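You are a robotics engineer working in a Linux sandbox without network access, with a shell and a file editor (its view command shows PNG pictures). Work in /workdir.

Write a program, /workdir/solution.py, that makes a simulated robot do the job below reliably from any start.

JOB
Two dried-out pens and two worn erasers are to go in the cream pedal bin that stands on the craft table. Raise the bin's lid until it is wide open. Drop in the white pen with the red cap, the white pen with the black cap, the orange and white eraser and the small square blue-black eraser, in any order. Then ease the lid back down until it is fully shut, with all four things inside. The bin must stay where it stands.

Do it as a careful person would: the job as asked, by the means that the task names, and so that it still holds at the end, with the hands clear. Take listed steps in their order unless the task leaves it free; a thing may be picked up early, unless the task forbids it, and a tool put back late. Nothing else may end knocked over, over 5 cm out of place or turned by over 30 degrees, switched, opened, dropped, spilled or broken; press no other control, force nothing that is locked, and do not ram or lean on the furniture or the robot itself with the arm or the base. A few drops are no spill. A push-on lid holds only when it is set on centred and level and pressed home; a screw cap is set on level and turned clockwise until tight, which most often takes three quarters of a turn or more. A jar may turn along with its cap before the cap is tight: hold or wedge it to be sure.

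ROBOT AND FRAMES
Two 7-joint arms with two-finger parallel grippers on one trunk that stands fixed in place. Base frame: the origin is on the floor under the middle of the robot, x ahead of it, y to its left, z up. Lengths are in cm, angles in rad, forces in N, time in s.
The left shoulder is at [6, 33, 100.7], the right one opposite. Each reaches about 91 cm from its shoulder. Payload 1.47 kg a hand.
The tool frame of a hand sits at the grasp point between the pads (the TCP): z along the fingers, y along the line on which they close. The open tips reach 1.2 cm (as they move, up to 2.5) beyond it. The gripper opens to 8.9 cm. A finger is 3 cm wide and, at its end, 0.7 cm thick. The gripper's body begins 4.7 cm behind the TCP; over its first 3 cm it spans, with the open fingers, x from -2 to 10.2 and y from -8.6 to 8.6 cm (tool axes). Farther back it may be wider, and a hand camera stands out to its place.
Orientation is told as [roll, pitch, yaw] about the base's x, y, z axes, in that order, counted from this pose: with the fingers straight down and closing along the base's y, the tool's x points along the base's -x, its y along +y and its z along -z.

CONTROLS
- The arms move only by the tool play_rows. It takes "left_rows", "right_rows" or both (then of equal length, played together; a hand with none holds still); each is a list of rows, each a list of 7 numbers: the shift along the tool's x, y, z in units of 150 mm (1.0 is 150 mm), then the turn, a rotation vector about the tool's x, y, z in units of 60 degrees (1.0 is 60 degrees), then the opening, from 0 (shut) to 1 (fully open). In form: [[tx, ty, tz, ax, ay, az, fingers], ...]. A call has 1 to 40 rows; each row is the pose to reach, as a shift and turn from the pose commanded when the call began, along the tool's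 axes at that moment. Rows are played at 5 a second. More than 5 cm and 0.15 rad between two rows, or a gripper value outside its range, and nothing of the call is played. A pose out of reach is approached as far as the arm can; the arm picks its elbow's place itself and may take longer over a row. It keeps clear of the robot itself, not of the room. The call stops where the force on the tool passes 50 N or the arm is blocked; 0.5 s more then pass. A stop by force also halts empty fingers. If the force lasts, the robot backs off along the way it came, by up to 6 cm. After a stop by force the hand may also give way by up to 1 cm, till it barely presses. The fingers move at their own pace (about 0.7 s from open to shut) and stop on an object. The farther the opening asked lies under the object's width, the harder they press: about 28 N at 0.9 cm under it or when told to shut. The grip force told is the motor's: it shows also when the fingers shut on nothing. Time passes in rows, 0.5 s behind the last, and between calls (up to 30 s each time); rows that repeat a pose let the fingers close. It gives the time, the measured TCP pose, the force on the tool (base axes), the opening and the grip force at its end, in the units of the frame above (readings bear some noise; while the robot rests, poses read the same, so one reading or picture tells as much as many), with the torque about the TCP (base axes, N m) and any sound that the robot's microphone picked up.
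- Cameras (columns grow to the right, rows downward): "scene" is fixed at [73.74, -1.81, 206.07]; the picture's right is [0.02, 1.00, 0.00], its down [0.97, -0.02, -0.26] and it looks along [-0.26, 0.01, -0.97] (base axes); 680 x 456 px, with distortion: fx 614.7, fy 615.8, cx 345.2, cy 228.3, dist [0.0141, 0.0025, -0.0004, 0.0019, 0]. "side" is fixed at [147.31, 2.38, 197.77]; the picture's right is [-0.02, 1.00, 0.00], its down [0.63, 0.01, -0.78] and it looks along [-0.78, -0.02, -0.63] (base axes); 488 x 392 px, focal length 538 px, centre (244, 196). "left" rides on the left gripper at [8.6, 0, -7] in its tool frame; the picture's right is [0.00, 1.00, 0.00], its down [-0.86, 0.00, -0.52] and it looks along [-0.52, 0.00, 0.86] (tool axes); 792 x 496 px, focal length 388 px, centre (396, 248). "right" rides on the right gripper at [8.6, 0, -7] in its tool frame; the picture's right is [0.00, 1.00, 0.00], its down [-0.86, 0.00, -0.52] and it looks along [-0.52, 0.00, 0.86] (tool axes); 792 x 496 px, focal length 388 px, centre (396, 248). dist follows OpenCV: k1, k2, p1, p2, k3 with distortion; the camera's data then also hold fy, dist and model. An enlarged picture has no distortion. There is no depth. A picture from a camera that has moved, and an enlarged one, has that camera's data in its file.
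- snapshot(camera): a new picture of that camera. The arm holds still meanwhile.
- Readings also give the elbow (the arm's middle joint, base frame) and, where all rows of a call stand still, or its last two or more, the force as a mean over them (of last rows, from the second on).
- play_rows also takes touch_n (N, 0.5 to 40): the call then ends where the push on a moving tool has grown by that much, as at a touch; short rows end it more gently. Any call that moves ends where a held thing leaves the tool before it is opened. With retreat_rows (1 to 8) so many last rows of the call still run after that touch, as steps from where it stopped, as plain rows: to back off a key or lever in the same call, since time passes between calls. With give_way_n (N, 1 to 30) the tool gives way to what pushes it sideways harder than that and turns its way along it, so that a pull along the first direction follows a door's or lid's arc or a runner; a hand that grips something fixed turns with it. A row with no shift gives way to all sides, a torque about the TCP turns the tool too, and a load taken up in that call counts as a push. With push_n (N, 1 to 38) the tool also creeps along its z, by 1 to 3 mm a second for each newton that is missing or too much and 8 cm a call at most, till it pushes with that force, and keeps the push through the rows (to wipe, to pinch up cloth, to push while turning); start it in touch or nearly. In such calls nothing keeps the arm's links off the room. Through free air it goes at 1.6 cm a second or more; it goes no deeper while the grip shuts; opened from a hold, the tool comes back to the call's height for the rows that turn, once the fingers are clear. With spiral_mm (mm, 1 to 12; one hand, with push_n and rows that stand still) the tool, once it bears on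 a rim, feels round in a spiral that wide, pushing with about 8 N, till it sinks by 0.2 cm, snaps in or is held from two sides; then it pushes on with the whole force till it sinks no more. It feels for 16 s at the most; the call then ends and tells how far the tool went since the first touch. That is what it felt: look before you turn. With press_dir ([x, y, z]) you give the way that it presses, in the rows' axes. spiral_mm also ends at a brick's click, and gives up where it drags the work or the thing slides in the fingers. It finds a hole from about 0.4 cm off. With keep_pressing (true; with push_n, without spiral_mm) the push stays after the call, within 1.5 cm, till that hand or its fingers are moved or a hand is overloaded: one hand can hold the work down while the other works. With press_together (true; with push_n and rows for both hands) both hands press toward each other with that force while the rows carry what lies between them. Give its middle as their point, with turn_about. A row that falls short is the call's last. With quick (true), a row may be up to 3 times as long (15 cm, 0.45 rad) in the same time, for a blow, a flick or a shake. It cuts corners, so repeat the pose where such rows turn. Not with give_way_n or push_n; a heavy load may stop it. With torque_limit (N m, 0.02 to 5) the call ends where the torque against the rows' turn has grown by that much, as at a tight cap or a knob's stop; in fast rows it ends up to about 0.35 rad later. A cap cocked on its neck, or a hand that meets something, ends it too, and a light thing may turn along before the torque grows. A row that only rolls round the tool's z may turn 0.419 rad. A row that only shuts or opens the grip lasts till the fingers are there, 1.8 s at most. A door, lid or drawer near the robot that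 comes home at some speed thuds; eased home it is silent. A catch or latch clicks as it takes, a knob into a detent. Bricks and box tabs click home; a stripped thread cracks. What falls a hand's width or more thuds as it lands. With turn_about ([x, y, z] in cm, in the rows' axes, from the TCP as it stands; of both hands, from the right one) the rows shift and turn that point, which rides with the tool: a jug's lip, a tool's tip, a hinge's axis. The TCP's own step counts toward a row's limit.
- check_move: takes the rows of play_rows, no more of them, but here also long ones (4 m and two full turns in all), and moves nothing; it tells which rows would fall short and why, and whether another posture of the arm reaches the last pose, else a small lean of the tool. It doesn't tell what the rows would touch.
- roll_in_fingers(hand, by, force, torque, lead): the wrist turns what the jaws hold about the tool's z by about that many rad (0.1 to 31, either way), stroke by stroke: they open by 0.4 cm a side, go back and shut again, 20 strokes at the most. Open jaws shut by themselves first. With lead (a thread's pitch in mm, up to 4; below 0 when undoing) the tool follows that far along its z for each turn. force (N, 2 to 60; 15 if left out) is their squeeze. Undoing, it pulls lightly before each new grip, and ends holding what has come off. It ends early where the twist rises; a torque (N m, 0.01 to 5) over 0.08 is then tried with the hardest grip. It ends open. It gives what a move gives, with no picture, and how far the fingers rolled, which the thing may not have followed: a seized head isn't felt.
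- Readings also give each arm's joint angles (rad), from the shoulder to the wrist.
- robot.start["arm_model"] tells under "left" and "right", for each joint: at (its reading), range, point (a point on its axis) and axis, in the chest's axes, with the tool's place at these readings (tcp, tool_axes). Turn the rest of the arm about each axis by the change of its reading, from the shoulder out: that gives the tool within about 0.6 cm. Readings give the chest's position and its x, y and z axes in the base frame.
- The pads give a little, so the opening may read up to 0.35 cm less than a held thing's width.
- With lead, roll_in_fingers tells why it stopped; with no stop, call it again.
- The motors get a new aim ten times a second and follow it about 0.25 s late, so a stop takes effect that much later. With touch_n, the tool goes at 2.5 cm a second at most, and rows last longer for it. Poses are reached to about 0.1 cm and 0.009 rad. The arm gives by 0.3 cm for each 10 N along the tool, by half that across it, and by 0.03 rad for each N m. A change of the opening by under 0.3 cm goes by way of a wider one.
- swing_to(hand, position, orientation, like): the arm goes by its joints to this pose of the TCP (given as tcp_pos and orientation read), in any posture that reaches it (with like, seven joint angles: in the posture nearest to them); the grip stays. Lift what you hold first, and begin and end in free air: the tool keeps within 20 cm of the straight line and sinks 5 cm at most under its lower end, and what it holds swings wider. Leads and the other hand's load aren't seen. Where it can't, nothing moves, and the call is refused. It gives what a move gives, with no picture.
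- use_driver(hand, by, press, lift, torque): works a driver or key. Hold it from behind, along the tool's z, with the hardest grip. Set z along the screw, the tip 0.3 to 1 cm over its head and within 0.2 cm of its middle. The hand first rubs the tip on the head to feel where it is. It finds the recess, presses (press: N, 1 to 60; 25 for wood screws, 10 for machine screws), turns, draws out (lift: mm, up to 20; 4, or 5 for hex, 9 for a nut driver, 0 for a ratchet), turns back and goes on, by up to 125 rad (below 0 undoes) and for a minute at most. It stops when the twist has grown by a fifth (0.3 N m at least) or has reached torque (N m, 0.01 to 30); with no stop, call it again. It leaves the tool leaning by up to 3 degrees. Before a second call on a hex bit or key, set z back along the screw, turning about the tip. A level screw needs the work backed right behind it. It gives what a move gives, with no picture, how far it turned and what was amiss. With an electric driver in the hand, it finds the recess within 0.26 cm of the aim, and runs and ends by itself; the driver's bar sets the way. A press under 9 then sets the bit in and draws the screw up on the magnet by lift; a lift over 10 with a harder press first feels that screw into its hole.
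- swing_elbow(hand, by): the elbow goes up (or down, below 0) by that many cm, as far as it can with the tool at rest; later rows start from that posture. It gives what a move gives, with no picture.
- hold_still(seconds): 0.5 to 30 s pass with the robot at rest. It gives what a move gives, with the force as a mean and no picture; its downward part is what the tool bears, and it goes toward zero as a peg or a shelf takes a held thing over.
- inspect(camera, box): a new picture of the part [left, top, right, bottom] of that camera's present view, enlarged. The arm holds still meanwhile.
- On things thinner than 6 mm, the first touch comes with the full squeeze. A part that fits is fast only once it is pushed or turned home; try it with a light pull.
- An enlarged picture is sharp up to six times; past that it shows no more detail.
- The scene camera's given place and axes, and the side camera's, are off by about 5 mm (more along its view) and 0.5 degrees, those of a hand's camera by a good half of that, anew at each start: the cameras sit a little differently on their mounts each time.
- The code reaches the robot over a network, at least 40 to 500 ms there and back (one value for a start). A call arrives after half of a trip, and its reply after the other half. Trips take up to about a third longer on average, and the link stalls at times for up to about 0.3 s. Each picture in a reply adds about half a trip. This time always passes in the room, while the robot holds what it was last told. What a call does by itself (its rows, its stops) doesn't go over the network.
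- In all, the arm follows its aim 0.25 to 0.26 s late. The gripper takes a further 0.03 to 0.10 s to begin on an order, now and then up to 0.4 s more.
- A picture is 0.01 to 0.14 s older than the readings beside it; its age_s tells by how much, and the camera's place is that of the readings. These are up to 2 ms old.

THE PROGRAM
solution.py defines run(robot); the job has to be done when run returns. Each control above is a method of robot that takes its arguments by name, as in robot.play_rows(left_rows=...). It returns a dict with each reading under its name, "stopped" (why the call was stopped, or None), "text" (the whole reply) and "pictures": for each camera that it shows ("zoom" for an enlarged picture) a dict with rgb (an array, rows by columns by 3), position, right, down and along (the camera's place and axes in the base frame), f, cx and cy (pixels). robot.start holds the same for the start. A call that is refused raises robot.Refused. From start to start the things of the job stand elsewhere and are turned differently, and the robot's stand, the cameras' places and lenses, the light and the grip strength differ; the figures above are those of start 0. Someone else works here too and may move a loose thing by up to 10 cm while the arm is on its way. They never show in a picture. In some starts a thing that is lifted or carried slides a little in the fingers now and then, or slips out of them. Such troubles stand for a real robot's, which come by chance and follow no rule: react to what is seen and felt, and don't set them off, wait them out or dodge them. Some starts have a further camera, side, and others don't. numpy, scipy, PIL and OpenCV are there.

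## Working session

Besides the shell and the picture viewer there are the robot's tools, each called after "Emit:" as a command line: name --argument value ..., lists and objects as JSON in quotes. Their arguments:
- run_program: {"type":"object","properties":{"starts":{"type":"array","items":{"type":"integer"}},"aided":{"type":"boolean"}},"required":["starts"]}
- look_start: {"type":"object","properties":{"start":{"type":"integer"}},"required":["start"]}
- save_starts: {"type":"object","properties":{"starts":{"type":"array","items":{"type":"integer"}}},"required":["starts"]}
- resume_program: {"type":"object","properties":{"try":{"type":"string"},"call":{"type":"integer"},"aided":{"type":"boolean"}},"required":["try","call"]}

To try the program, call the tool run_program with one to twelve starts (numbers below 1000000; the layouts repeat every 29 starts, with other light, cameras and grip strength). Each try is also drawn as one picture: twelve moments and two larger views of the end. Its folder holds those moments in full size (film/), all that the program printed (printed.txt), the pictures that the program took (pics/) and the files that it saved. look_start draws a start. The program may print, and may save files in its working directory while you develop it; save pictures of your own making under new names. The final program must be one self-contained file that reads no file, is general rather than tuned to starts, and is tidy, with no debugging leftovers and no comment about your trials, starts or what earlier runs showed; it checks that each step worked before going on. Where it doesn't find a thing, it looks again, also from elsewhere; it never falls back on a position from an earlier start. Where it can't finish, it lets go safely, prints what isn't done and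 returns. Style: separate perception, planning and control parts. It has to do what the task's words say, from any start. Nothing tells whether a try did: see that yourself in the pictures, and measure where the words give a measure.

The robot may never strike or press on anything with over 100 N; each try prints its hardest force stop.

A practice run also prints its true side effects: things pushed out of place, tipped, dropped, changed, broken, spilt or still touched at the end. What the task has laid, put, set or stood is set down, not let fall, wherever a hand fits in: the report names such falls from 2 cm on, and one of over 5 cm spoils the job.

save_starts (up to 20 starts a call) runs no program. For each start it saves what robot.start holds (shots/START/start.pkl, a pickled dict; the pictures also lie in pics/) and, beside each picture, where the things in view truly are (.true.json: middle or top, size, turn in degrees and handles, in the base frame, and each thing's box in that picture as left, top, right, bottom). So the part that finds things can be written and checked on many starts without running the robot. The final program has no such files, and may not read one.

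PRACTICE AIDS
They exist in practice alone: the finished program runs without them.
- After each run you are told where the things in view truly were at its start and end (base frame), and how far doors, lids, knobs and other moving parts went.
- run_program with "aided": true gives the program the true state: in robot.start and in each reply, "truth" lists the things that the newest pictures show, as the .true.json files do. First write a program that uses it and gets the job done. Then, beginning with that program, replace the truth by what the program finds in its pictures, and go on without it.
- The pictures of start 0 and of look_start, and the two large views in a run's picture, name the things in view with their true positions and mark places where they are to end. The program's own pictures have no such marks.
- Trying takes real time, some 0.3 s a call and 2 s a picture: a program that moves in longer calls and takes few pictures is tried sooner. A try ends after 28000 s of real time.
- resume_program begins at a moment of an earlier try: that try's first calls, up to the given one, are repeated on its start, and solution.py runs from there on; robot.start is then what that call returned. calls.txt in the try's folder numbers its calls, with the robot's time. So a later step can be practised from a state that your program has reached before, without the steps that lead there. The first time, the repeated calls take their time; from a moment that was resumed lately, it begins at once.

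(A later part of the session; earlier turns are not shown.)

```bash
cd /workdir && cat src/c_kin.py src/d_plan.py
```

```text
# ======================================================================================
# Planning: arm kinematics, clearances, free paths, and plans for the lid and the things
# ======================================================================================

NO_SPHERES = np.zeros((0, 4))


class Arm:
    """Kinematics of one arm and a hull of spheres round it, for many postures at once."""

    def __init__(self, start, hand):
        model = start["arm_model"][hand]
        chest, chest_axes = np.array(start["chest position"]), np.array(start["chest axes"]).T
        self.hand = hand
        self.rest = np.array(model["at"])
        self.low, self.high = np.array(model["range"]).T
        self.points = np.array(model["point"]) @ chest_axes.T + chest
        self.axes = unit(model["axis"]) @ chest_axes.T
        self.tcp = chest_axes @ np.array(model["tcp"]) + chest
        self.tool = Rotation.from_matrix(chest_axes @ np.array(model["tool_axes"]).T).as_matrix()
        self.cross = np.array([np.cross(np.eye(3), axis) for axis in self.axes])
        self.link, self.centres, self.radii = self._link_spheres()

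    def _link_spheres(self):
        """For each sphere: the joint that carries it, its centre at rest and its radius."""
        shoulder, _, upper, elbow, wrist, _, flange = self.points
        mirror = 1 if self.hand == "right" else -1
        shoulder_side, elbow_side, wrist_side = mirror * self.axes[1], -mirror * self.axes[3], mirror * self.axes[5]
        fore = self.axes[4] * np.sign(self.axes[4] @ (wrist - elbow))
        along, z = unit(upper - shoulder), self.tool[:, 2]
        spheres = [(0, shoulder - h * UP, 6.6) for h in (7, 14, 21)]
        spheres += [(0, shoulder, 7.0),
                    (1, shoulder + 7 * shoulder_side, 6.2),
                    (1, shoulder + 7 * shoulder_side + 7 * along, 6.2),
                    (1, shoulder + 5 * shoulder_side + 13 * along, 6.2),
                    (1, shoulder + 15 * along, 5.8),
                    (2, shoulder + 22 * along, 5.8),
                    (2, elbow, 6.3),
                    (3, elbow + 6.5 * elbow_side, 5.8),
                    (3, wrist - 29.5 * fore + 6.5 * elbow_side + (elbow - wrist + 34.25 * fore) / 2, 5.8),
                    (3, wrist - 25 * fore + 5 * elbow_side, 5.8),
                    (3, wrist - 23 * fore, 5.2),
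                    (3, wrist - 17 * fore, 5.0),
                    (4, wrist - 12 * fore - 1.5 * wrist_side, 5.4),
                    (4, wrist - 6 * fore - 5.5 * wrist_side, 5.0),
                    (4, wrist - 5.5 * wrist_side, 5.0),
                    (5, wrist, 5.4),
                    (5, flange - 11.5 * z, 5.0),
                    (5, flange - 7 * z, 4.7),
                    (5, flange - 3 * z, 4.6)]
        link, centres, radii = zip(*spheres)
        return np.array(link), np.array(centres), np.array(radii)

    def _chain(self, q):
        """Rotation and shift of every link from its place at rest: (7, N, 3, 3), (7, N, 3)."""
        change = np.atleast_2d(q) - self.rest
        rotation, shift = np.eye(3), np.zeros(3)
        rotations, shifts = [], []
        for point, cross, angle in zip(self.points, self.cross, change.T[:, :, None, None]):
            on_axis = rotation @ point + shift
            rotation = rotation @ (np.eye(3) + np.sin(angle) * cross + (1 - np.cos(angle)) * (cross @ cross))
            shift = on_axis - rotation @ point
            rotations.append(rotation)
            shifts.append(shift)
        return np.array(rotations), np.array(shifts)

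    def pose(self, q):
        """TCP positions (N, 3) and tool axes (N, 3, 3)."""
        rotations, shifts = self._chain(q)
        return rotations[6] @ self.tcp + shifts[6], rotations[6] @ self.tool

    def jacobian(self, q):
        """The pose, and its Jacobian (N, 6, 7) in m and rad."""
        rotations, shifts = self._chain(q)
        tcp = rotations[6] @ self.tcp + shifts[6]
        points = (rotations @ self.points[:, None, :, None])[..., 0] + shifts
        axes = (rotations @ self.axes[:, None, :, None])[..., 0]
        columns = np.concatenate([np.cross(axes, tcp - points) / 100, axes], -1)
        return tcp, rotations[6] @ self.tool, columns.transpose(1, 2, 0)

    def solve(self, q, position, axes, steps=40, margin=None):
        """Least joint motion from the postures q to the poses; with `margin`, within the ranges."""
        q = np.array(np.atleast_2d(q), float)
        for step in range(steps + 1):
            tcp, tool, jacobian = self.jacobian(q)
            error = np.hstack([(position - tcp) / 100, turn_vector(axes @ tool.transpose(0, 2, 1))])
            reached = np.abs(error).max(1) < 5e-4
            if step == steps or reached.all():
                return q, reached
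            across = jacobian.transpose(0, 2, 1)
            change = (across @ np.linalg.solve(jacobian @ across + 1e-4 * np.eye(6), error[..., None]))[..., 0]
            q += change / np.maximum(1, np.abs(change).max(1, keepdims=True) / 0.4)
            if margin is not None:
                q = np.clip(q, self.low + margin, self.high - margin)

    def range_left(self, q):
        return np.minimum(q - self.low, self.high - q).min(-1)

    def agility(self, q):
        """Zero where the arm is stretched or otherwise cannot move the tool every way."""
        jacobian = self.jacobian(q)[2]
        return np.sqrt(np.abs(np.linalg.eigvalsh(jacobian @ jacobian.transpose(0, 2, 1))[:, 0]))

    def elbow(self, q):
        """The elbow's height, and how far that is under the top of its circle round the arm's line."""
        rotations, shifts = self._chain(q)
        elbow, wrist = (rotations[i] @ self.points[i] + shifts[i] - self.points[0] for i in (3, 4))
        line = unit(wrist)
        spoke = elbow - line * (elbow * line).sum(1, keepdims=True)
        top = np.linalg.norm(spoke, axis=1) * np.linalg.norm(line[:, :2], axis=1)
        return elbow[:, 2] + self.points[0, 2], top - spoke[:, 2]

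    def spheres(self, q, hand):
        """Centres (N, S, 3) and radii (S) of the links' spheres, followed by those of `hand`."""
        rotations, shifts = self._chain(q)
        link = np.r_[self.link, np.full(len(hand), 6)]
        rest = np.vstack([self.centres, self.tcp + hand[:, :3] @ self.tool.T])
        centres = np.empty((rotations.shape[1], len(link), 3))
        for joint in range(7):
            on = link == joint
            centres[:, on] = rest[on] @ rotations[joint].transpose(0, 2, 1) + shifts[joint][:, None]
        return centres, np.r_[self.radii, hand[:, 3]]

    def hull(self, q, opening):
        """Rows of x, y, z, radius round the arm and its hand in one posture."""
        centres, radii = self.spheres(q, hand_spheres(opening))
        return np.column_stack([centres[0], radii])

    def apart(self, q, other):
        """How far the links lie apart at the most, in these postures and the others."""
        one, two = (self.spheres(postures, NO_SPHERES)[0] for postures in (q, other))
        return np.linalg.norm(one - two, axis=-1).max(1)

    def turned_out(self, angles):
        """The rest posture, turned outward at the shoulder by each of these angles."""
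        return self.rest + np.outer(angles, np.sign(self.axes[0, 2] * self.points[0, 1]) * np.eye(7)[0])


def hand_spheres(opening, load=None, fingers=True):
    """Rows of x, y, z, radius in the tool's axes: the gripper, its camera and what it holds."""
    half, tip = opening / 2, tip_reach(opening)
    rows = [(0, 0, -14.0, 4.2), (8.9, 0, -7.8, 2.4), (5.5, 0, -10.8, 1.7), (-4.2, 0, -9.2, 1.9), (-4.2, 0, -11.2, 1.9)]
    for side in (-1, 1):
        rows += [(0, side * 1.8, -10.5, 3.6), (0, side * 2.0, -7.0, 2.8), (0, side * 3.8, -17.0, 2.0),
                 (0, side * (half * 0.7 + 3.4), tip - 8.0, 2.3), (0, side * (half + 1.3), tip - 5.3, 1.8)]
    if fingers:
        for side, x, (back, radius) in product((-1, 1), (-1, 1), ((0.45, 0.55), (1.8, 0.8), (3.3, 1.0))):
            rows.append((x * (FINGER_HALF_WIDTH - 0.7 * radius), side * (half + 0.7 * radius), tip - back, radius))
    return np.array(rows, float) if load is None else np.vstack([rows, load])


SAFE_Z = TABLE_Z + 17.0   # over all that stands on the table, except the bin
TABLE_FRONT = 22.0        # the table begins no nearer than this
SIDE_LIMIT = 72.0         # the arms stay this near to the robot's middle, clear of the walls
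MAST = np.array([-8.0, 0.0])
MAST_HEAD = np.array([-7.0, 0.0, 154.0])
RANGE_MARGIN = 0.12
TRAVEL_CLEARANCE = 2.5


def corner_distance(*excess):
    """Signed distance to a body, from how far a point lies outside each pair of its faces."""
    outside = np.sqrt(sum(np.maximum(e, 0) ** 2 for e in excess))
    return outside + np.minimum(np.maximum.reduce(excess), 0)


def box_distance(points, low, high):
    return corner_distance(*(np.maximum(a - points[..., i], points[..., i] - b)
                             for i, (a, b) in enumerate(zip(low, high))))


def bin_distance(bin_, points):
    """Distance to the bin's wall, pedal, lid and tab."""
    local = (points - bin_.foot) @ bin_.axes
    radius = np.hypot(local[..., 0], local[..., 1])
    wall = corner_distance(np.abs(radius - BIN_RADIUS + 0.6) - 0.6, points[..., 2] - RIM_Z)
    pedal = box_distance(local, (BIN_RADIUS - 1, -PEDAL_HALF_WIDTH, 0),
                         (PEDAL_END, PEDAL_HALF_WIDTH, PEDAL_Z - TABLE_Z))
    local = (points - bin_.hinge) @ bin_.lid_axes() - [BIN_RADIUS, 0, 0]
    beyond, height = np.hypot(local[..., 0], local[..., 1]) - BIN_RADIUS, local[..., 2]
    lid = np.maximum(corner_distance(beyond, np.abs(height - LID_HEIGHT / 2) - LID_HEIGHT / 2),
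                     (beyond + height - 1.5) / np.sqrt(2))
    tab = box_distance(local, (BIN_RADIUS - 1, -TAB_HALF_WIDTH, -0.1), (TAB_END, TAB_HALF_WIDTH, 0.5))
    return np.minimum.reduce([wall, pedal, lid, tab])


def sphere_gaps(centres, radii, others, other_radii):
    """Gaps (N, S, T) between the spheres (N, S, 3) and the spheres (T, 3) or (N, T, 3)."""
    squares = ((centres ** 2).sum(-1)[..., None] + (others ** 2).sum(-1)[..., None, :]
               - 2 * centres @ np.swapaxes(others, -1, -2))
    return np.sqrt(np.maximum(squares, 0)) - radii[:, None] - other_radii


@dataclass(frozen=True)
class Space:
    """What one arm has to keep clear of, and the shape of its hand meanwhile."""
    arm: Arm
    bin: Bin
    other_arm: np.ndarray         # as from Arm.hull
    hand: np.ndarray              # as from hand_spheres
    hand_floor: float = SAFE_Z    # the hand stays above this height

    def clearance(self, q):
        """Least gap to anything, for each posture."""
        centres, radii = self.arm.spheres(q, self.hand)
        link = np.r_[self.arm.link, np.full(len(self.hand), 6)]
        own = [sphere_gaps(centres[:, far], radii[far], centres[:, near], radii[near]).min((1, 2))
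               for far, near in ((link >= 4, link <= 1), (link == 6, (link == 2) | (link == 3)))]
        centres, radii, link = centres[:, link > 0], radii[link > 0], link[link > 0]
        floor = np.select([link == 6, link == 5], [self.hand_floor, min(SAFE_Z, self.hand_floor + 14)], SAFE_Z)
        gaps = np.minimum.reduce([
            bin_distance(self.bin, centres),
            corner_distance(TABLE_FRONT - centres[..., 0], centres[..., 2] - floor) + TRAVEL_CLEARANCE,
            centres[..., 2] - np.minimum(floor, TABLE_Z + 6.0) + TRAVEL_CLEARANCE,
            SIDE_LIMIT - np.abs(centres[..., 1]) + TRAVEL_CLEARANCE,
            np.linalg.norm(centres[..., :2] - MAST, axis=-1) - 5.0,
            np.linalg.norm(centres - MAST_HEAD, axis=-1) - 12.0]) - radii
        other = sphere_gaps(centres, radii, self.other_arm[:, :3], self.other_arm[:, 3]).min((1, 2), initial=np.inf) - 1.0
        return np.minimum.reduce([gaps.min(1), other, own[0] + 0.5, own[1] + 1.5])


def posture_cost(arm, q, now):
    """Prefers little joint motion, and postures with the elbow high and room left in every joint."""
    weights = np.array([1.0, 1.5, 1.0, 1.0, 0.7, 0.7, 0.4])
    return (np.linalg.norm((q - now) * weights, axis=-1) + 6 * np.maximum(0, 0.45 - arm.range_left(q))
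            + 0.1 * np.maximum(0, arm.elbow(q)[1] - 4.0))


def postures_for(arm, now, positions, axes, rng, tries):
    """Postures that reach the poses, from varied first guesses, and the index of each one's pose."""
    index = np.repeat(np.arange(len(positions)), tries)
    spread = np.tile(np.linspace(0.0, 1.4, tries), len(positions))[:, None]
    guesses = np.where(rng.random((len(index), 1)) < 0.5, now, arm.rest)
    guesses = guesses + spread * rng.normal(size=guesses.shape)
    guesses[:, 6] = rng.uniform(-2.5, 2.5, len(index))
    margin = RANGE_MARGIN + 0.1
    guesses = np.clip(guesses, arm.low + margin, arm.high - margin)
    q, reached = arm.solve(guesses, positions[index], axes[index], steps=30, margin=margin)
    return q[reached], index[reached]


def track(arm, q, positions, axes):
    """One step of a row move as the arm would make it; also whether it goes well."""
    after, reached = arm.solve(q, positions, axes, steps=4)
    return after, reached & (np.abs(after - q).max(1) < 0.35) & (arm.range_left(after) > RANGE_MARGIN)


def joint_line(start, goal, step=0.04):
    count = int(np.abs(goal - start).max() / step) + 2
    return np.linspace(start, goal, count)


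def plan_travel(space, start, goal, rng, keep=None):
    """Closely spaced postures on a clear way from start to goal, or None. `keep` vets postures too."""
    corners = plan_corners(space, start, goal, rng, keep)
    return corners and list(np.vstack([joint_line(a, b)[1:] for a, b in zip(corners, corners[1:])]))


def plan_corners(space, start, goal, rng, keep):
    """Corners of a clear path by the joints, found by growing a random tree from either end."""
    arm, ends = space.arm, np.array([start, goal])
    gap_at_ends, agility_at_ends = space.clearance(ends), arm.agility(ends)

    def free(a, b):
        line = joint_line(a, b)
        from_ends = np.linalg.norm(line[:, None] - ends, axis=-1)
        gap = np.minimum(TRAVEL_CLEARANCE, (gap_at_ends - 0.3 + 2.0 * from_ends).min(1))
        agility = np.minimum(0.05, (0.7 * agility_at_ends + 0.02 * from_ends).min(1))
        return ((arm.agility(line) >= agility).all() and (space.clearance(line) >= gap).all()
                and (keep is None or keep(line).all()))

    if free(start, goal):
        return [start, goal]
    trees = [([start], [None]), ([goal], [None])]
    for attempt in range(900):
        (nodes, parents), (far_nodes, far_parents) = trees[attempt % 2], trees[1 - attempt % 2]
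        aim = start + rng.random() * (goal - start) + rng.normal(size=7) * (0.3 + attempt / 600)
        aim = np.clip(aim, arm.low + RANGE_MARGIN, arm.high - RANGE_MARGIN)
        near = int(np.linalg.norm(np.array(nodes) - aim, axis=1).argmin())
        step = aim - nodes[near]
        new = nodes[near] + step * min(1.0, rng.uniform(0.2, 1.0) / np.linalg.norm(step))
        if not free(nodes[near], new):
            continue
        nodes.append(new)
        parents.append(near)
        meet = int(np.linalg.norm(np.array(far_nodes) - new, axis=1).argmin())
        if free(new, far_nodes[meet]):
            path = branch(nodes, parents, len(nodes) - 1)[::-1] + branch(far_nodes, far_parents, meet)
            return shorten(path if attempt % 2 == 0 else path[::-1], free, rng)
    return None


def branch(nodes, parents, index):
    """The nodes from this one back to the tree's root."""
    path = []
    while index is not None:
        path.append(nodes[index])
        index = parents[index]
    return path


def shorten(path, free, rng):
    """Drops needless corners and draws the others toward the straight way."""
    for _ in range(40):
        if len(path) == 2:
            break
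        i = rng.integers(1, len(path) - 1)
        before, after = path[i - 1], path[i + 1]
        drawn = path[i] + rng.uniform(0.2, 0.7) * ((before + after) / 2 - path[i]) * (rng.random(7) < 0.6)
        if free(before, after):
            del path[i]
        elif free(before, drawn) and free(drawn, after):
            path[i] = drawn
    return path


def bent_pose(space, q):
    """A tool pose close by in which a stretched arm is bent again, and clear of things."""
    arm, (position, axes) = space.arm, space.arm.pose(q)
    places = position + 2.0 * np.array(list(product((-1, 0, 1), repeat=3)))
    bent, reached = arm.solve(np.tile(q + 0.5 * np.eye(7)[3], (len(places), 1)), places, axes)
    merit = np.minimum(arm.agility(bent) / 0.07, space.clearance(bent) / 2.0)
    return places[np.where(reached, merit, -np.inf).argmax()], axes[0]


def stretch_by_rows(space, q, path):
    """How many postures of the path the arm can follow by its tool poses alone.

    The arm places its elbow itself, so it strays from the path and has to be set right at times."""
    arm, path, followed = space.arm, np.array(path), []
    for position, axes in zip(*arm.pose(path)):
        q, _ = arm.solve(q, position, axes, steps=4)
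        followed.append(q[0])
    followed = np.array(followed)
    sound = ((arm.apart(followed, path) < 7.0) & (np.abs(followed - path).max(1) < 0.8)
             & (arm.range_left(followed) > np.minimum(RANGE_MARGIN, arm.range_left(path)) - 0.06)
             & (space.clearance(followed) > np.minimum(1.5, space.clearance(path) - 0.8)))
    return len(path) if sound.all() else int(sound.argmin())


# ---- The lid ---------------------------------------------------------------------------
# The fingers are set loosely round the tab, as a fork: they guide the lid but cannot drag the
# bin. A fork's shape is (azimuth, slant): how far round from the tab's front the hand comes,
# with the side as its sign, and how far it points out of the lid's plane.

FORK_PLAY = 0.9           # of the tab between the fingers
FORK_SPARE = 1.5          # more opening while the fingers come and go
FORK_BITE = 2.2           # how far the fingers reach past the tab's side edge
FORK_LID_GAP = 0.7        # between the fingers and the lid's edge
FORK_BACK_OFF = 7.0       # from the tab, where the hand comes and goes
FORK_PINCH = -0.4         # in place of the play, where the tab must not rattle
CREEP_FROM, CREEP_TO = np.radians([4.0, -0.1])     # the last of the lid's way down, which it goes very slowly
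LID_STATIONS = ([(LID_OPEN, FORK_BACK_OFF), (LID_OPEN, FORK_BACK_OFF / 2)]
                + [(angle, 0.0) for angle in np.linspace(LID_OPEN, 0, 19)]
                + [(0.0, FORK_BACK_OFF / 2), (0.0, FORK_BACK_OFF)])
NO_WAY = 100.0


def usable_shapes(shapes, side):
    """The nearest shapes from this side in which both fingers have a good hold of the tab."""
    azimuth = np.clip(shapes[:, 0] * side, np.radians(25), np.radians(118))
    most = np.interp(azimuth, np.radians([50, 70, 85]), np.radians([0, 15, 42]))
    return np.column_stack([azimuth * side, np.clip(shapes[:, 1], -most, most)])


def fork_opening(slant, play=FORK_PLAY):
    return (FORK_BITE * np.tan(np.abs(slant)) + TAB_THICKNESS + play) / np.cos(slant)


def fork_poses(bin_, shapes, angle, back=0.0):
    """Tool poses of forks (N, 2) round the tab at this angle of the lid, or drawn `back` from it."""
    azimuth, slant = np.atleast_2d(shapes).T
    side, opening = np.sign(azimuth)[:, None], fork_opening(slant)
    level = -heading(azimuth)
    outward = side * heading(azimuth - np.pi / 2)
    z = level * np.cos(slant)[:, None] + UP * np.sin(slant)[:, None]
    lead = (opening / 2 * np.sin(np.abs(slant)))[:, None]
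    tips = lead * level + np.column_stack([0 * slant, (TAB_HALF_WIDTH - FORK_BITE) * np.sin(azimuth),
                                           TAB_RISE + FORK_BITE / 2 * np.tan(slant)])
    ahead = lead + FINGER_THICKNESS * np.sin(np.abs(slant))[:, None]
    inner_edge = ((tips + ahead * level - FINGER_HALF_WIDTH * outward)[:, None]
                  - np.linspace(0, 8, 17)[:, None] * level[:, None])
    clear = np.sqrt((BIN_RADIUS + FORK_LID_GAP) ** 2 - inner_edge[..., 1] ** 2)
    tips[:, 0] += (clear - inner_edge[..., 0]).max(1) + BIN_RADIUS + 0.2 * back
    lid = bin_.lid_axes(angle)
    positions = bin_.hinge + (tips - (tip_reach(opening)[:, None] + back) * z) @ lid.T
    return positions, lid @ np.stack([outward, np.cross(z, outward), z], -1)


@dataclass(frozen=True)
class LidPlan:
    cost: float
    hand: str
    shut_shape: np.ndarray
    open_shape: np.ndarray
    posture: np.ndarray   # beside the tab, before the fingers go round it

    def shape(self, angle):
        return self.shut_shape + np.clip(angle / LID_OPEN, 0, 1) * (self.open_shape - self.shut_shape)

    def pose(self, bin_, angle, back=0.0):
        positions, axes = fork_poses(bin_, self.shape(angle), angle, back)
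        return positions[0], axes[0]

    def opening(self, angle, play=FORK_PLAY):
        return float(fork_opening(self.shape(angle)[1], play))


def rate_lid_ways(space, now, raising, at_top, shut_shapes, open_shapes):
    """Follows each way down the arc. Gives its cost and the posture that it begins in."""
    arm, hand = space.arm, hand_spheres(3.0, fingers=False)
    q, alive = at_top.copy(), np.arange(len(at_top))
    cost, worst = np.zeros(len(q)), np.full((len(q), 3), np.inf)
    for passed, (angle, back) in enumerate(LID_STATIONS):
        shapes = shut_shapes[alive] + angle / LID_OPEN * (open_shapes[alive] - shut_shapes[alive])
        here, good = track(arm, q[alive], *fork_poses(space.bin, shapes, angle, back))
        gap = replace(space, bin=replace(space.bin, lid=angle), hand=hand).clearance(here)
        q[alive] = here
        worst[alive] = np.minimum(worst[alive], np.column_stack([gap, arm.range_left(here), arm.agility(here)]))
        good &= (worst[alive, 0] > 0.4) & (worst[alive, 2] > 0.025)
        cost[alive[~good]] = NO_WAY + 3 * (len(LID_STATIONS) - passed)
        alive = alive[good]
        if not len(alive):
            break
    first = q if raising else at_top
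    cost += (0.3 * posture_cost(arm, first, now) + 5 * shut_shapes[:, 1] ** 2 + 4 * open_shapes[:, 1] ** 2
             + np.abs(open_shapes - shut_shapes).sum(1) + np.maximum(0, [1.3, 0.4, 0.07] - worst) @ [4, 10, 60])
    return cost, first


def plan_lid(space, now, raising, rng):
    """Ways for this arm to guide the lid through its whole arc, the best first.

    Random ways are rated, and the best ones are varied and rated again for a few rounds."""
    arm, plans = space.arm, []

    def random_shapes(side):
        return usable_shapes(rng.normal([1.55, 0.0], [0.45, 0.4], (len(side), 2))
                             * np.column_stack([side, np.ones(len(side))]), side)

    shapes = random_shapes(np.repeat([-1, 1], 200))
    q, index = postures_for(arm, now, *fork_poses(space.bin, shapes, *LID_STATIONS[0]), rng, tries=5)
    if not len(q):
        return []
    draws = rng.integers(len(q), size=1200)
    q, open_shapes = q[draws], shapes[index[draws]]
    shut_shapes = random_shapes(np.sign(open_shapes[:, 0]))
    for _ in range(7):
        cost, first = rate_lid_ways(space, now, raising, q, shut_shapes, open_shapes)
        order = np.argsort(cost)[:40]
        plans += [LidPlan(cost[i], arm.hand, shut_shapes[i], open_shapes[i], first[i])
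                  for i in order if cost[i] < NO_WAY]
        if cost.min() < 1.5:
            break
        parents = np.repeat(order, 8)
        spread = np.tile(np.linspace(0, 1, 8), len(order))[:, None]
        side = np.sign(open_shapes[parents, 0])
        shut_shapes = usable_shapes(shut_shapes[parents] + 0.25 * spread * rng.normal(size=(len(side), 2)), side)
        open_shapes = usable_shapes(open_shapes[parents] + 0.12 * spread * rng.normal(size=(len(side), 2)), side)
        q, _ = arm.solve(q[parents] + 0.35 * spread * rng.normal(size=(len(side), 7)),
                         *fork_poses(space.bin, open_shapes, *LID_STATIONS[0]), steps=15, margin=RANGE_MARGIN + 0.1)
    return sorted(plans, key=lambda plan: plan.cost)


def lid_way_is_clear(space, q, plan, raising):
    """Whether the arm can follow the plan from the posture that it has really come to."""
    arm, hand = space.arm, hand_spheres(3.0, fingers=False)
    for angle, back in LID_STATIONS[::-1] if raising else LID_STATIONS:
        q, reached = arm.solve(q, *plan.pose(space.bin, angle, back), steps=6)
        gap = replace(space, bin=replace(space.bin, lid=angle), hand=hand).clearance(q)
        if not (reached & (gap > 0.0) & (arm.range_left(q) > 0.04)).all():
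            return False
    return True
```

```bash
cd /workdir && cat src/e_plan2.py src/f_ctl.py
```

```text
# ---- Picking and dropping --------------------------------------------------------------

GRASP_SPARE = 2.4         # the fingers come down this much wider than the thing
TIP_HEIGHT = 0.15         # of the lowest finger corner over the table
LOOK_BACK = 9.0           # from the grasp, where the hand takes its last look
FEEL_BACK = 6.0           # from the grasp, where the hand begins to feel its way
DROP_BACK = 9.0           # from the drop, where the hand comes and goes
PAD = np.array(list(product(np.linspace(-1.4, 1.4, 15), (0.0,), np.linspace(-2.0, 0.0, 11))))    # from its tip


class Grasp:
    """A way to take a thing, told relative to the thing so that it can follow a new sighting.

    The fingers close across the thing, turned by so many `quarter` turns. `shape` holds five shares,
    from -1 to 1, of the most that they stand askew, pitch, leave the middle, roll and come down narrower."""

    def __init__(self, kind, quarter, shape):
        self.kind, self.quarter, self.shape = kind, quarter, shape
        width, depth = (kind.length, kind.width) if quarter % 2 else (max(kind.width, kind.height), kind.length)
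        self.skew, pitch, off = shape[:3] * [0.5 if kind.is_block else 0.7, 0.85, max(0.9, depth / 3)]
        cos, sin = np.cos(self.skew), np.abs(np.sin(self.skew))
        self.thinnest = kind.length if quarter % 2 else min(kind.width, kind.height)
        self.span = min((width + 2 * FINGER_HALF_WIDTH * sin) / cos, width * cos + depth * sin)
        self.opening = min(FULL_OPENING, round(2 * (self.span + GRASP_SPARE - abs(shape[4]))) / 2)
        roll = shape[3] * (0.25 if kind.is_pen else 0.4) / (self.span + 1.9)      # both tips stay low on the thing
        self.axes = turn(UP * (quarter * np.pi / 2 + self.skew)) @ FINGERS_DOWN @ turn([0, pitch, 0]) @ turn([roll, 0, 0])
        self.grip_point = off * heading(quarter * np.pi / 2)
        self.shift = self.grip_point + self._over_grip_point(max(width - 0.3, 1.8))
        self.entry_back = (SAFE_Z - TABLE_Z + 1.0) / -self.axes[2, 2]     # from here the hand is over everything
        oddness = np.abs(shape) @ [1.0, 0.3, 0.6, 0.7, 0.5]
        self.cost = 0.3 * max(0, self.thinnest - kind.width) + 3 * pitch ** 2 + 3 * oddness * (1 + oddness)

    def _over_grip_point(self, shut):
        """Where the TCP stands, so that the tips pass just over the table and the pads' low part meets the thing."""
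        drops = [np.abs(self.axes[2]) @ [FINGER_HALF_WIDTH, opening / 2 + FINGER_THICKNESS, tip_reach(opening)]
                 for opening in (shut, self.opening)]
        height = TIP_HEIGHT + max(drops)
        pad = (PAD + [0, 0, tip_reach(shut)]) @ self.axes.T
        touch = pad[pad[:, 2] <= max(0.8 * self.kind.height - height, pad[:, 2].min())].mean(0)
        return np.array([-touch[0], -touch[1], height])

    def varied(self, spread, rng):
        change = spread * rng.normal(size=5) * (rng.random(5) < 0.5)
        return Grasp(self.kind, self.quarter, np.clip(self.shape + change, -1, 1))

    def holds(self, opening):
        """Whether the fingers stand as far apart as they do on the thing, flat or on its edge."""
        return self.thinnest - 0.6 < opening < self.span + 0.6

    def pose(self, thing, back=0.0):
        spin = turn(UP * thing.yaw)
        return [thing.x, thing.y, TABLE_Z] + spin @ (self.shift - back * self.axes[:, 2]), spin @ self.axes

    def gripped(self, thing):
        """The thing's spheres once the fingers have turned it square to themselves."""
        x, y, _ = thing.middle + (turn(UP * thing.yaw) - turn(UP * (thing.yaw + self.skew))) @ self.grip_point
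        return replace(thing, x=x, y=y, yaw=thing.yaw + self.skew).spheres()

    def load(self, thing):
        """The gripped thing's spheres in the tool's axes."""
        (position, axes), spheres = self.pose(thing), self.gripped(thing)
        return np.column_stack([(spheres[:, :3] - position) @ axes, spheres[:, 3]])


def random_grasps(kind, count, rng):
    """Mostly plain grasps; along the thing too, where the fingers open that far."""
    quarters = rng.choice([0, 2] if kind.is_pen else [0, 1, 2, 3], count)
    shapes = rng.uniform(-1, 1, (count, 5)) * (rng.random((count, 5)) < [0.3, 0.75, 0.3, 0.3, 0.1])
    return [Grasp(kind, quarter, shape) for quarter, shape in zip(quarters, shapes)]


def entry_poses(grasps, thing):
    return [np.array(part) for part in zip(*(grasp.pose(thing, grasp.entry_back) for grasp in grasps))]


def clutter_cost(grasp, thing):
    """How much the low parts of the hand, and the thing as it is turned, would stand over other things."""
    position, axes = grasp.pose(thing)
    hand = hand_spheres(grasp.opening)
    spheres = np.vstack([np.column_stack([position + hand[:, :3] @ axes.T, hand[:, 3]]),
                         grasp.gripped(thing) * [1, 1, 1, 0.3]])
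    beside = np.linalg.norm(spheres[:, None, :2] - thing.clutter, axis=-1).min(1, initial=np.inf) - spheres[:, 3]
    weight = np.interp(spheres[:, 2] - spheres[:, 3] - TABLE_Z, [1.5, 3.0, 6.0, 10.0], [12.0, 5.0, 2.0, 0.0])
    return float((weight * np.clip(1.0 - beside, 0, 1.5)).max())


def rate_approach(space, q, grasps, thing, backs):
    """Follows the grasps through these distances (steps, N) from the thing. Over NO_WAY where that fails."""
    arm = space.arm
    positions, axes = (np.array(part) for part in zip(*(grasp.pose(thing) for grasp in grasps)))
    openings, loads = np.array([grasp.opening for grasp in grasps]), np.array([grasp.gripped(thing) for grasp in grasps])
    load_gap = min(0.5 + thing.kind.width / 2, bin_distance(space.bin, thing.spheres()[:, :3]).min() - 0.1)
    worst, sound = np.full((len(q), 3), np.inf), np.ones(len(q), bool)
    for back in backs:
        shifts = -np.reshape(back, (-1, 1)) * axes[:, :, 2]
        q, good = track(arm, q, positions + shifts, axes)
        gap = np.empty(len(q))
        for opening in set(openings):
            low = replace(space, hand=hand_spheres(opening), hand_floor=TABLE_Z - 1.0)
            gap[openings == opening] = low.clearance(q[openings == opening])
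        worst = np.minimum(worst, np.column_stack([gap, arm.range_left(q), arm.agility(q)]))
        sound &= good & (bin_distance(space.bin, loads[..., :3] + shifts[:, None]).min(1) > load_gap)
    cost = np.maximum(0, [2.0, 0.35, 0.08] - worst) @ [4, 10, 60]
    return cost + NO_WAY * (2 * ~sound + (worst[:, 0] < 0.5) + (worst[:, 2] < 0.025))


def grasp_still_fits(space, q, grasp, planned, seen, back):
    """Whether a grasp that was planned for one sighting does for a newer one, from `back` on down."""
    return (seen.distance(planned) < 3.0 and abs(seen.yaw - planned.yaw) < 0.35
            and clutter_cost(grasp, seen) < clutter_cost(grasp, planned) + 5.0
            and rate_approach(space, q[None], [grasp], seen, np.linspace(back, 0, 7))[0] < NO_WAY)


@dataclass(frozen=True)
class DropPlan:
    cost: float
    entry: np.ndarray     # TCP over the bin
    position: np.ndarray  # TCP in the bin's mouth
    axes: np.ndarray
    posture: np.ndarray   # at the entry


def plan_drop(space, now, load, rng):
    """Ways for this arm to hold its load well inside the bin's mouth, the best first."""
    count, arm, bin_ = 700, space.arm, space.bin
    toward = np.arctan2(*(bin_.foot - arm.points[0])[1::-1]) + rng.normal(0, 0.7, count)
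    lean = rng.uniform(0, 1.25, count)
    axes = (turn(heading(toward - np.pi / 2) * lean[:, None]) @ FINGERS_DOWN
            @ turn(UP * rng.uniform(-np.pi, np.pi, (count, 1))))
    height = rng.uniform(-7, 0, count) + 6 * np.maximum(0, lean - 0.6)
    middles = bin_.foot + UP * (RIM_Z - TABLE_Z + height[:, None]) + heading(bin_.yaw) * rng.uniform(0, 2.5, (count, 1))
    positions = middles - axes @ load[:, :3].mean(0)
    entries = positions + DROP_BACK * unit(UP - axes[:, :, 2])
    side_by_side = np.flatnonzero(np.abs(axes[:, 2, 1]) < 0.5)     # else the load may stay on the lower finger
    q, index = postures_for(arm, now, entries[side_by_side], axes[side_by_side], rng, tries=3)
    if not len(q):
        return []
    index, at_entry, worst, sound = side_by_side[index], q, np.full((len(q), 3), np.inf), np.ones(len(q), bool)
    for share in np.linspace(0, 1, 4):
        q, good = track(arm, q, entries[index] + share * (positions - entries)[index], axes[index])
        worst = np.minimum(worst, np.column_stack([space.clearance(q), arm.range_left(q), arm.agility(q)]))
        sound &= good
    cost = (0.6 * posture_cost(arm, at_entry, now) + 0.15 * (height[index] + 7) + lean[index] ** 2
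            + np.maximum(0, [3.0, 0.3, 0.05] - worst) @ [1.5, 10, 60])
    cost[~sound | (worst[:, 0] < 1.2) | (worst[:, 2] < 0.025)] = np.inf
    return [DropPlan(cost[i], entries[index[i]], positions[index[i]], axes[index[i]], at_entry[i])
            for i in np.argsort(cost)[:4] if np.isfinite(cost[i])]


@dataclass(frozen=True)
class PickPlan:
    cost: float
    hand: str
    grasp: Grasp
    posture: np.ndarray   # at the entry, over the thing
    drops: list


def rate_grasps(space, now, q, grasps, thing, tried):
    """The cost of each grasp from its posture at the entry. Tool axes like those in `tried` cost more."""
    axes = entry_poses(grasps, thing)[1]
    backs = np.linspace(1, 0, 7)[:, None] * [grasp.entry_back for grasp in grasps]
    own = {grasp: grasp.cost + clutter_cost(grasp, thing) for grasp in set(grasps)}
    again = sum(3.0 * (np.linalg.norm(turn_vector(axes @ old.T), axis=1) < 0.3) for old in tried)
    return (rate_approach(space, q, grasps, thing, backs) + [own[grasp] for grasp in grasps] + again
            + 0.5 * posture_cost(space.arm, q, now))


def plan_pick(space, now, thing, tried, rng):
    """Ways for this arm to take the thing and bring it into the bin, the best first.

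    Random grasps are rated, and the best ones are varied and rated again for a few rounds."""
    arm, grasps, rated = space.arm, random_grasps(thing.kind, 400, rng), []
    q, index = postures_for(arm, now, *entry_poses(grasps, thing), rng, tries=3)
    for _ in range(7 if len(q) else 0):
        grasps = [grasps[i] for i in index]
        cost = rate_grasps(space, now, q, grasps, thing, tried)
        order = np.argsort(cost)[:30]
        rated += [(cost[i], grasps[i], q[i]) for i in order if cost[i] < NO_WAY]
        if cost.min() < 2.0:
            break
        parents, spreads = np.repeat(order, 8), np.tile(np.linspace(0, 1, 8), len(order))
        grasps = [grasps[i].varied(0.35 * spread, rng) for i, spread in zip(parents, spreads)]
        q, reached = arm.solve(q[parents] + 0.2 * spreads[:, None] * rng.normal(size=(len(parents), 7)),
                               *entry_poses(grasps, thing), steps=15, margin=RANGE_MARGIN + 0.1)
        q, index = q[reached], np.flatnonzero(reached)
    plans, chosen = [], []
    for cost, grasp, posture in sorted(rated, key=lambda entry: entry[0]):
        if len(plans) < 2 and len(chosen) < 6 and all(np.abs(posture - other).max() > 0.5 for other in chosen):
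            chosen.append(posture)
            load = grasp.load(thing)
            drops = plan_drop(replace(space, hand=hand_spheres(grasp.opening, load)), posture, load, rng)
            plans += [PickPlan(cost + drops[0].cost, arm.hand, grasp, posture, drops)] if drops else []
    return plans


def over_table(arm, start, goal, front):
    """A test for postures on the way between these two: the hand doesn't swing out beyond the table."""
    ends = arm.pose([start, goal])[0]

    def test(q):
        tcp = arm.pose(q)[0]
        return ((tcp[:, 0] > min(front + 7.0, ends[:, 0].min() - 2.0))
                & (np.abs(tcp[:, 1]) < np.abs(ends[:, 1]).max() + 12.0))
    return test


# ---- Looking and parking ---------------------------------------------------------------

@dataclass(frozen=True)
class LookPlan:
    cost: float
    hand: str
    posture: np.ndarray


def plan_look(space, now, target, distance, around, rng):
    """Postures in which the hand's camera faces the target past its fingers, steeply if it can.

    `around` is the direction from the target in which the camera should stand."""
    count, arm = 300, space.arm
    off, steep = rng.normal(0, 0.9, count), rng.uniform(0.6, 1.5, count)
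    sights = -heading(around + off) * np.cos(steep)[:, None] - UP * np.sin(steep)[:, None]
    places = target - sights * distance * rng.uniform(0.85, 1.15, (count, 1))
    in_tool = tool_axes(turn([0, 0.12, 0]) @ HAND_CAMERA_ALONG, np.array([1.0, 0, 0]))
    axes = np.array([tool_axes(sight, rng.normal(size=3)) @ in_tool.T for sight in sights])
    q, index = postures_for(arm, now, places - axes @ HAND_CAMERA_PLACE, axes, rng, tries=2)
    if not len(q):
        return []
    on_line = places[index, None] + np.linspace(0.15, 0.9, 6)[:, None] * (target - places[index])[:, None]
    unseen = sphere_gaps(on_line, np.full(6, 3.0), *arm.spheres(q, NO_SPHERES)).min((1, 2)) < 0
    unseen |= bin_distance(space.bin, on_line).min(1) < 0.3
    cost = 0.5 * posture_cost(arm, q, now) + 1.5 * off[index] ** 2 + 10 * np.maximum(0, 1.2 - steep[index]) ** 2
    cost[unseen | (space.clearance(q) < 4.0) | (arm.agility(q) < 0.06)] = np.inf
    return [LookPlan(cost[i], arm.hand, q[i]) for i in np.argsort(cost)[:4] if np.isfinite(cost[i])]


def survey_places(bin_, near):
    """Places to look at, round the bin and farther out on the table, those nearest to `near` first."""
    places = np.vstack([bin_.foot + 21.0 * ROUND[::8], grid([45.0, 72.0], [-46.0, 46.0], TABLE_Z).reshape(-1, 3)])
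    return list(places[np.argsort(np.linalg.norm(places - near, axis=1))])


def parking_posture(arm, bin_):
    """The rest posture, turned outward till it is well clear of the open lid."""
    postures = arm.turned_out([0.35, 0.6, 0.85])
    gaps = Space(arm, replace(bin_, lid=LID_OPEN), NO_SPHERES, hand_spheres(FULL_OPENING)).clearance(postures)
    return postures[int(np.minimum(gaps, 5.0).argmax())]


# ======================================================================================
# Control: moving the arms, and the steps of the job
# ======================================================================================

ROW_SHIFT, ROW_TURN = 15.0, np.radians(60.0)
MOST_ROWS = 40
EMPTY_GRIP = 0.6          # fingers that shut farther than this hold nothing


class Driver:
    """Moves the arms to poses in the base frame and keeps the latest readings."""

    def __init__(self, robot):
        self.robot = robot
        self.readings = dict(robot.start)
        self.arms = {hand: Arm(robot.start, hand) for hand in HANDS}
        self.aim = {hand: self.pose(hand) for hand in HANDS}
        self.asked_opening = dict.fromkeys(HANDS, FULL_OPENING)
        self.thuds = 0
        pictures = robot.start["pictures"]
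        self.fixed_cameras = [camera for camera in ("side", "scene") if camera in pictures]
        self.camera_errors = {hand: camera_error(View(pictures[hand], NO_SPHERES), *self.pose(hand)) for hand in HANDS}
        self.first_views = [self._view(camera, pictures[camera]) for camera in (*self.fixed_cameras, *HANDS)]

    def pose(self, hand):
        axes = Rotation.from_euler("xyz", self.readings[hand + "_orientation"]).as_matrix() @ FINGERS_DOWN
        return np.array(self.readings[hand + "_tcp_pos"]), axes

    def joints(self, hand):
        return np.array(self.readings[hand + "_joint angles"])

    def opening(self, hand):
        return self.readings[hand + "_gripper_width"]

    def hull(self, hand):
        return self.arms[hand].hull(self.joints(hand), self.opening(hand))

    def _view(self, camera, picture):
        view = View(picture, np.vstack([self.hull(hand) for hand in HANDS]))
        if camera in HANDS:
            view.position += self.pose(camera)[1] @ self.camera_errors[camera]
        return view

    def look(self, camera):
        return self._view(camera, self.robot.snapshot(camera=camera)["pictures"][camera])

    def _arrived(self, hand, reply, position, axes):
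        """Takes in a move's reply, and tells whether the tool is where it was sent."""
        self.readings.update(reply)
        self.thuds += "thud" in reply["text"]
        now = self.pose(hand)
        arrived = (not reply["stopped"] and np.linalg.norm(now[0] - position) < 0.5
                   and np.linalg.norm(turn_vector(now[1].T @ axes)) < 0.035)
        self.aim[hand] = (position, axes) if arrived else now
        return arrived

    def play(self, hand, poses, openings=None, touch=None):
        """Plays one row for each pose. False where the move was stopped or fell short."""
        openings = np.broadcast_to(self.asked_opening[hand] if openings is None else openings, len(poses))
        options = {} if touch is None else {"touch_n": touch}
        for first in range(0, len(poses), MOST_ROWS):
            part = list(zip(poses, openings))[first:first + MOST_ROWS]
            origin, frame = self.aim[hand]
            rows = [[*((position - origin) @ frame / ROW_SHIFT), *(turn_vector(frame.T @ axes) / ROW_TURN),
                     np.clip(opening / FULL_OPENING, 0, 1)] for (position, axes), opening in part]
            try:
                reply = self.robot.play_rows(**{hand + "_rows": np.array(rows).tolist()}, **options)
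            except self.robot.Refused:
                return False
            self.asked_opening[hand] = part[-1][1]
            if not self._arrived(hand, reply, *part[-1][0]):
                return False
        return True

    def line(self, hand, position, axes, step=2.5, touch=None):
        """A straight move that starts and ends gently."""
        origin, frame = self.aim[hand]
        spin = turn_vector(frame.T @ axes)
        count = int(1.6 * max(np.linalg.norm(position - origin) / step, np.linalg.norm(spin) / 0.12)) + 1
        shares = (1 - np.cos(np.linspace(0, np.pi, count + 1)[1:])) / 2
        return self.play(hand, [(origin + s * (position - origin), frame @ turn(s * spin)) for s in shares], touch=touch)

    def grip(self, hand, opening, rows=2):
        return self.play(hand, [self.aim[hand]] * rows, opening)

    def glide(self, hand, postures):
        """Leads the tool through the poses of these closely spaced postures, starting and ending gently."""
        arm, postures = self.arms[hand], np.vstack([self.joints(hand), postures])
        positions, axes = arm.pose(postures)
        rows = np.maximum(np.linalg.norm(np.diff(positions, axis=0), axis=1) / 4.0,
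                          np.linalg.norm(turn_vector(axes[1:] @ axes[:-1].transpose(0, 2, 1)), axis=1) / 0.125)
        marks = np.r_[0, np.cumsum(rows + 0.05)]
        count = int(marks[-1]) + 3
        speeds = np.minimum(1.0, 0.35 * np.minimum(np.arange(count) + 1, count - np.arange(count)))
        stops = marks[-1] * np.cumsum(speeds) / speeds.sum()
        stations = np.column_stack([np.interp(stops, marks, joint) for joint in postures.T])
        return self.play(hand, list(zip(*arm.pose(stations))))

    def set_elbow(self, hand, posture):
        """Takes the arm toward this posture while the tool stays in place."""
        arm, aim = self.arms[hand], self.aim[hand]
        if np.abs(self.joints(hand) - posture).max() < 0.07:
            return
        heights, droops = arm.elbow([self.joints(hand), posture])
        try:
            if droops.max() > 2.0 and abs(heights[1] - heights[0]) > 0.8:
                reply = self.robot.swing_elbow(hand=hand, by=float(heights[1] - heights[0]))
            else:
                reply = self.robot.swing_to(hand=hand, position=self.readings[hand + "_tcp_pos"],
                                            orientation=self.readings[hand + "_orientation"], like=posture.tolist())
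                aim = self.pose(hand)
        except self.robot.Refused:
            return
        self._arrived(hand, reply, *aim)
```

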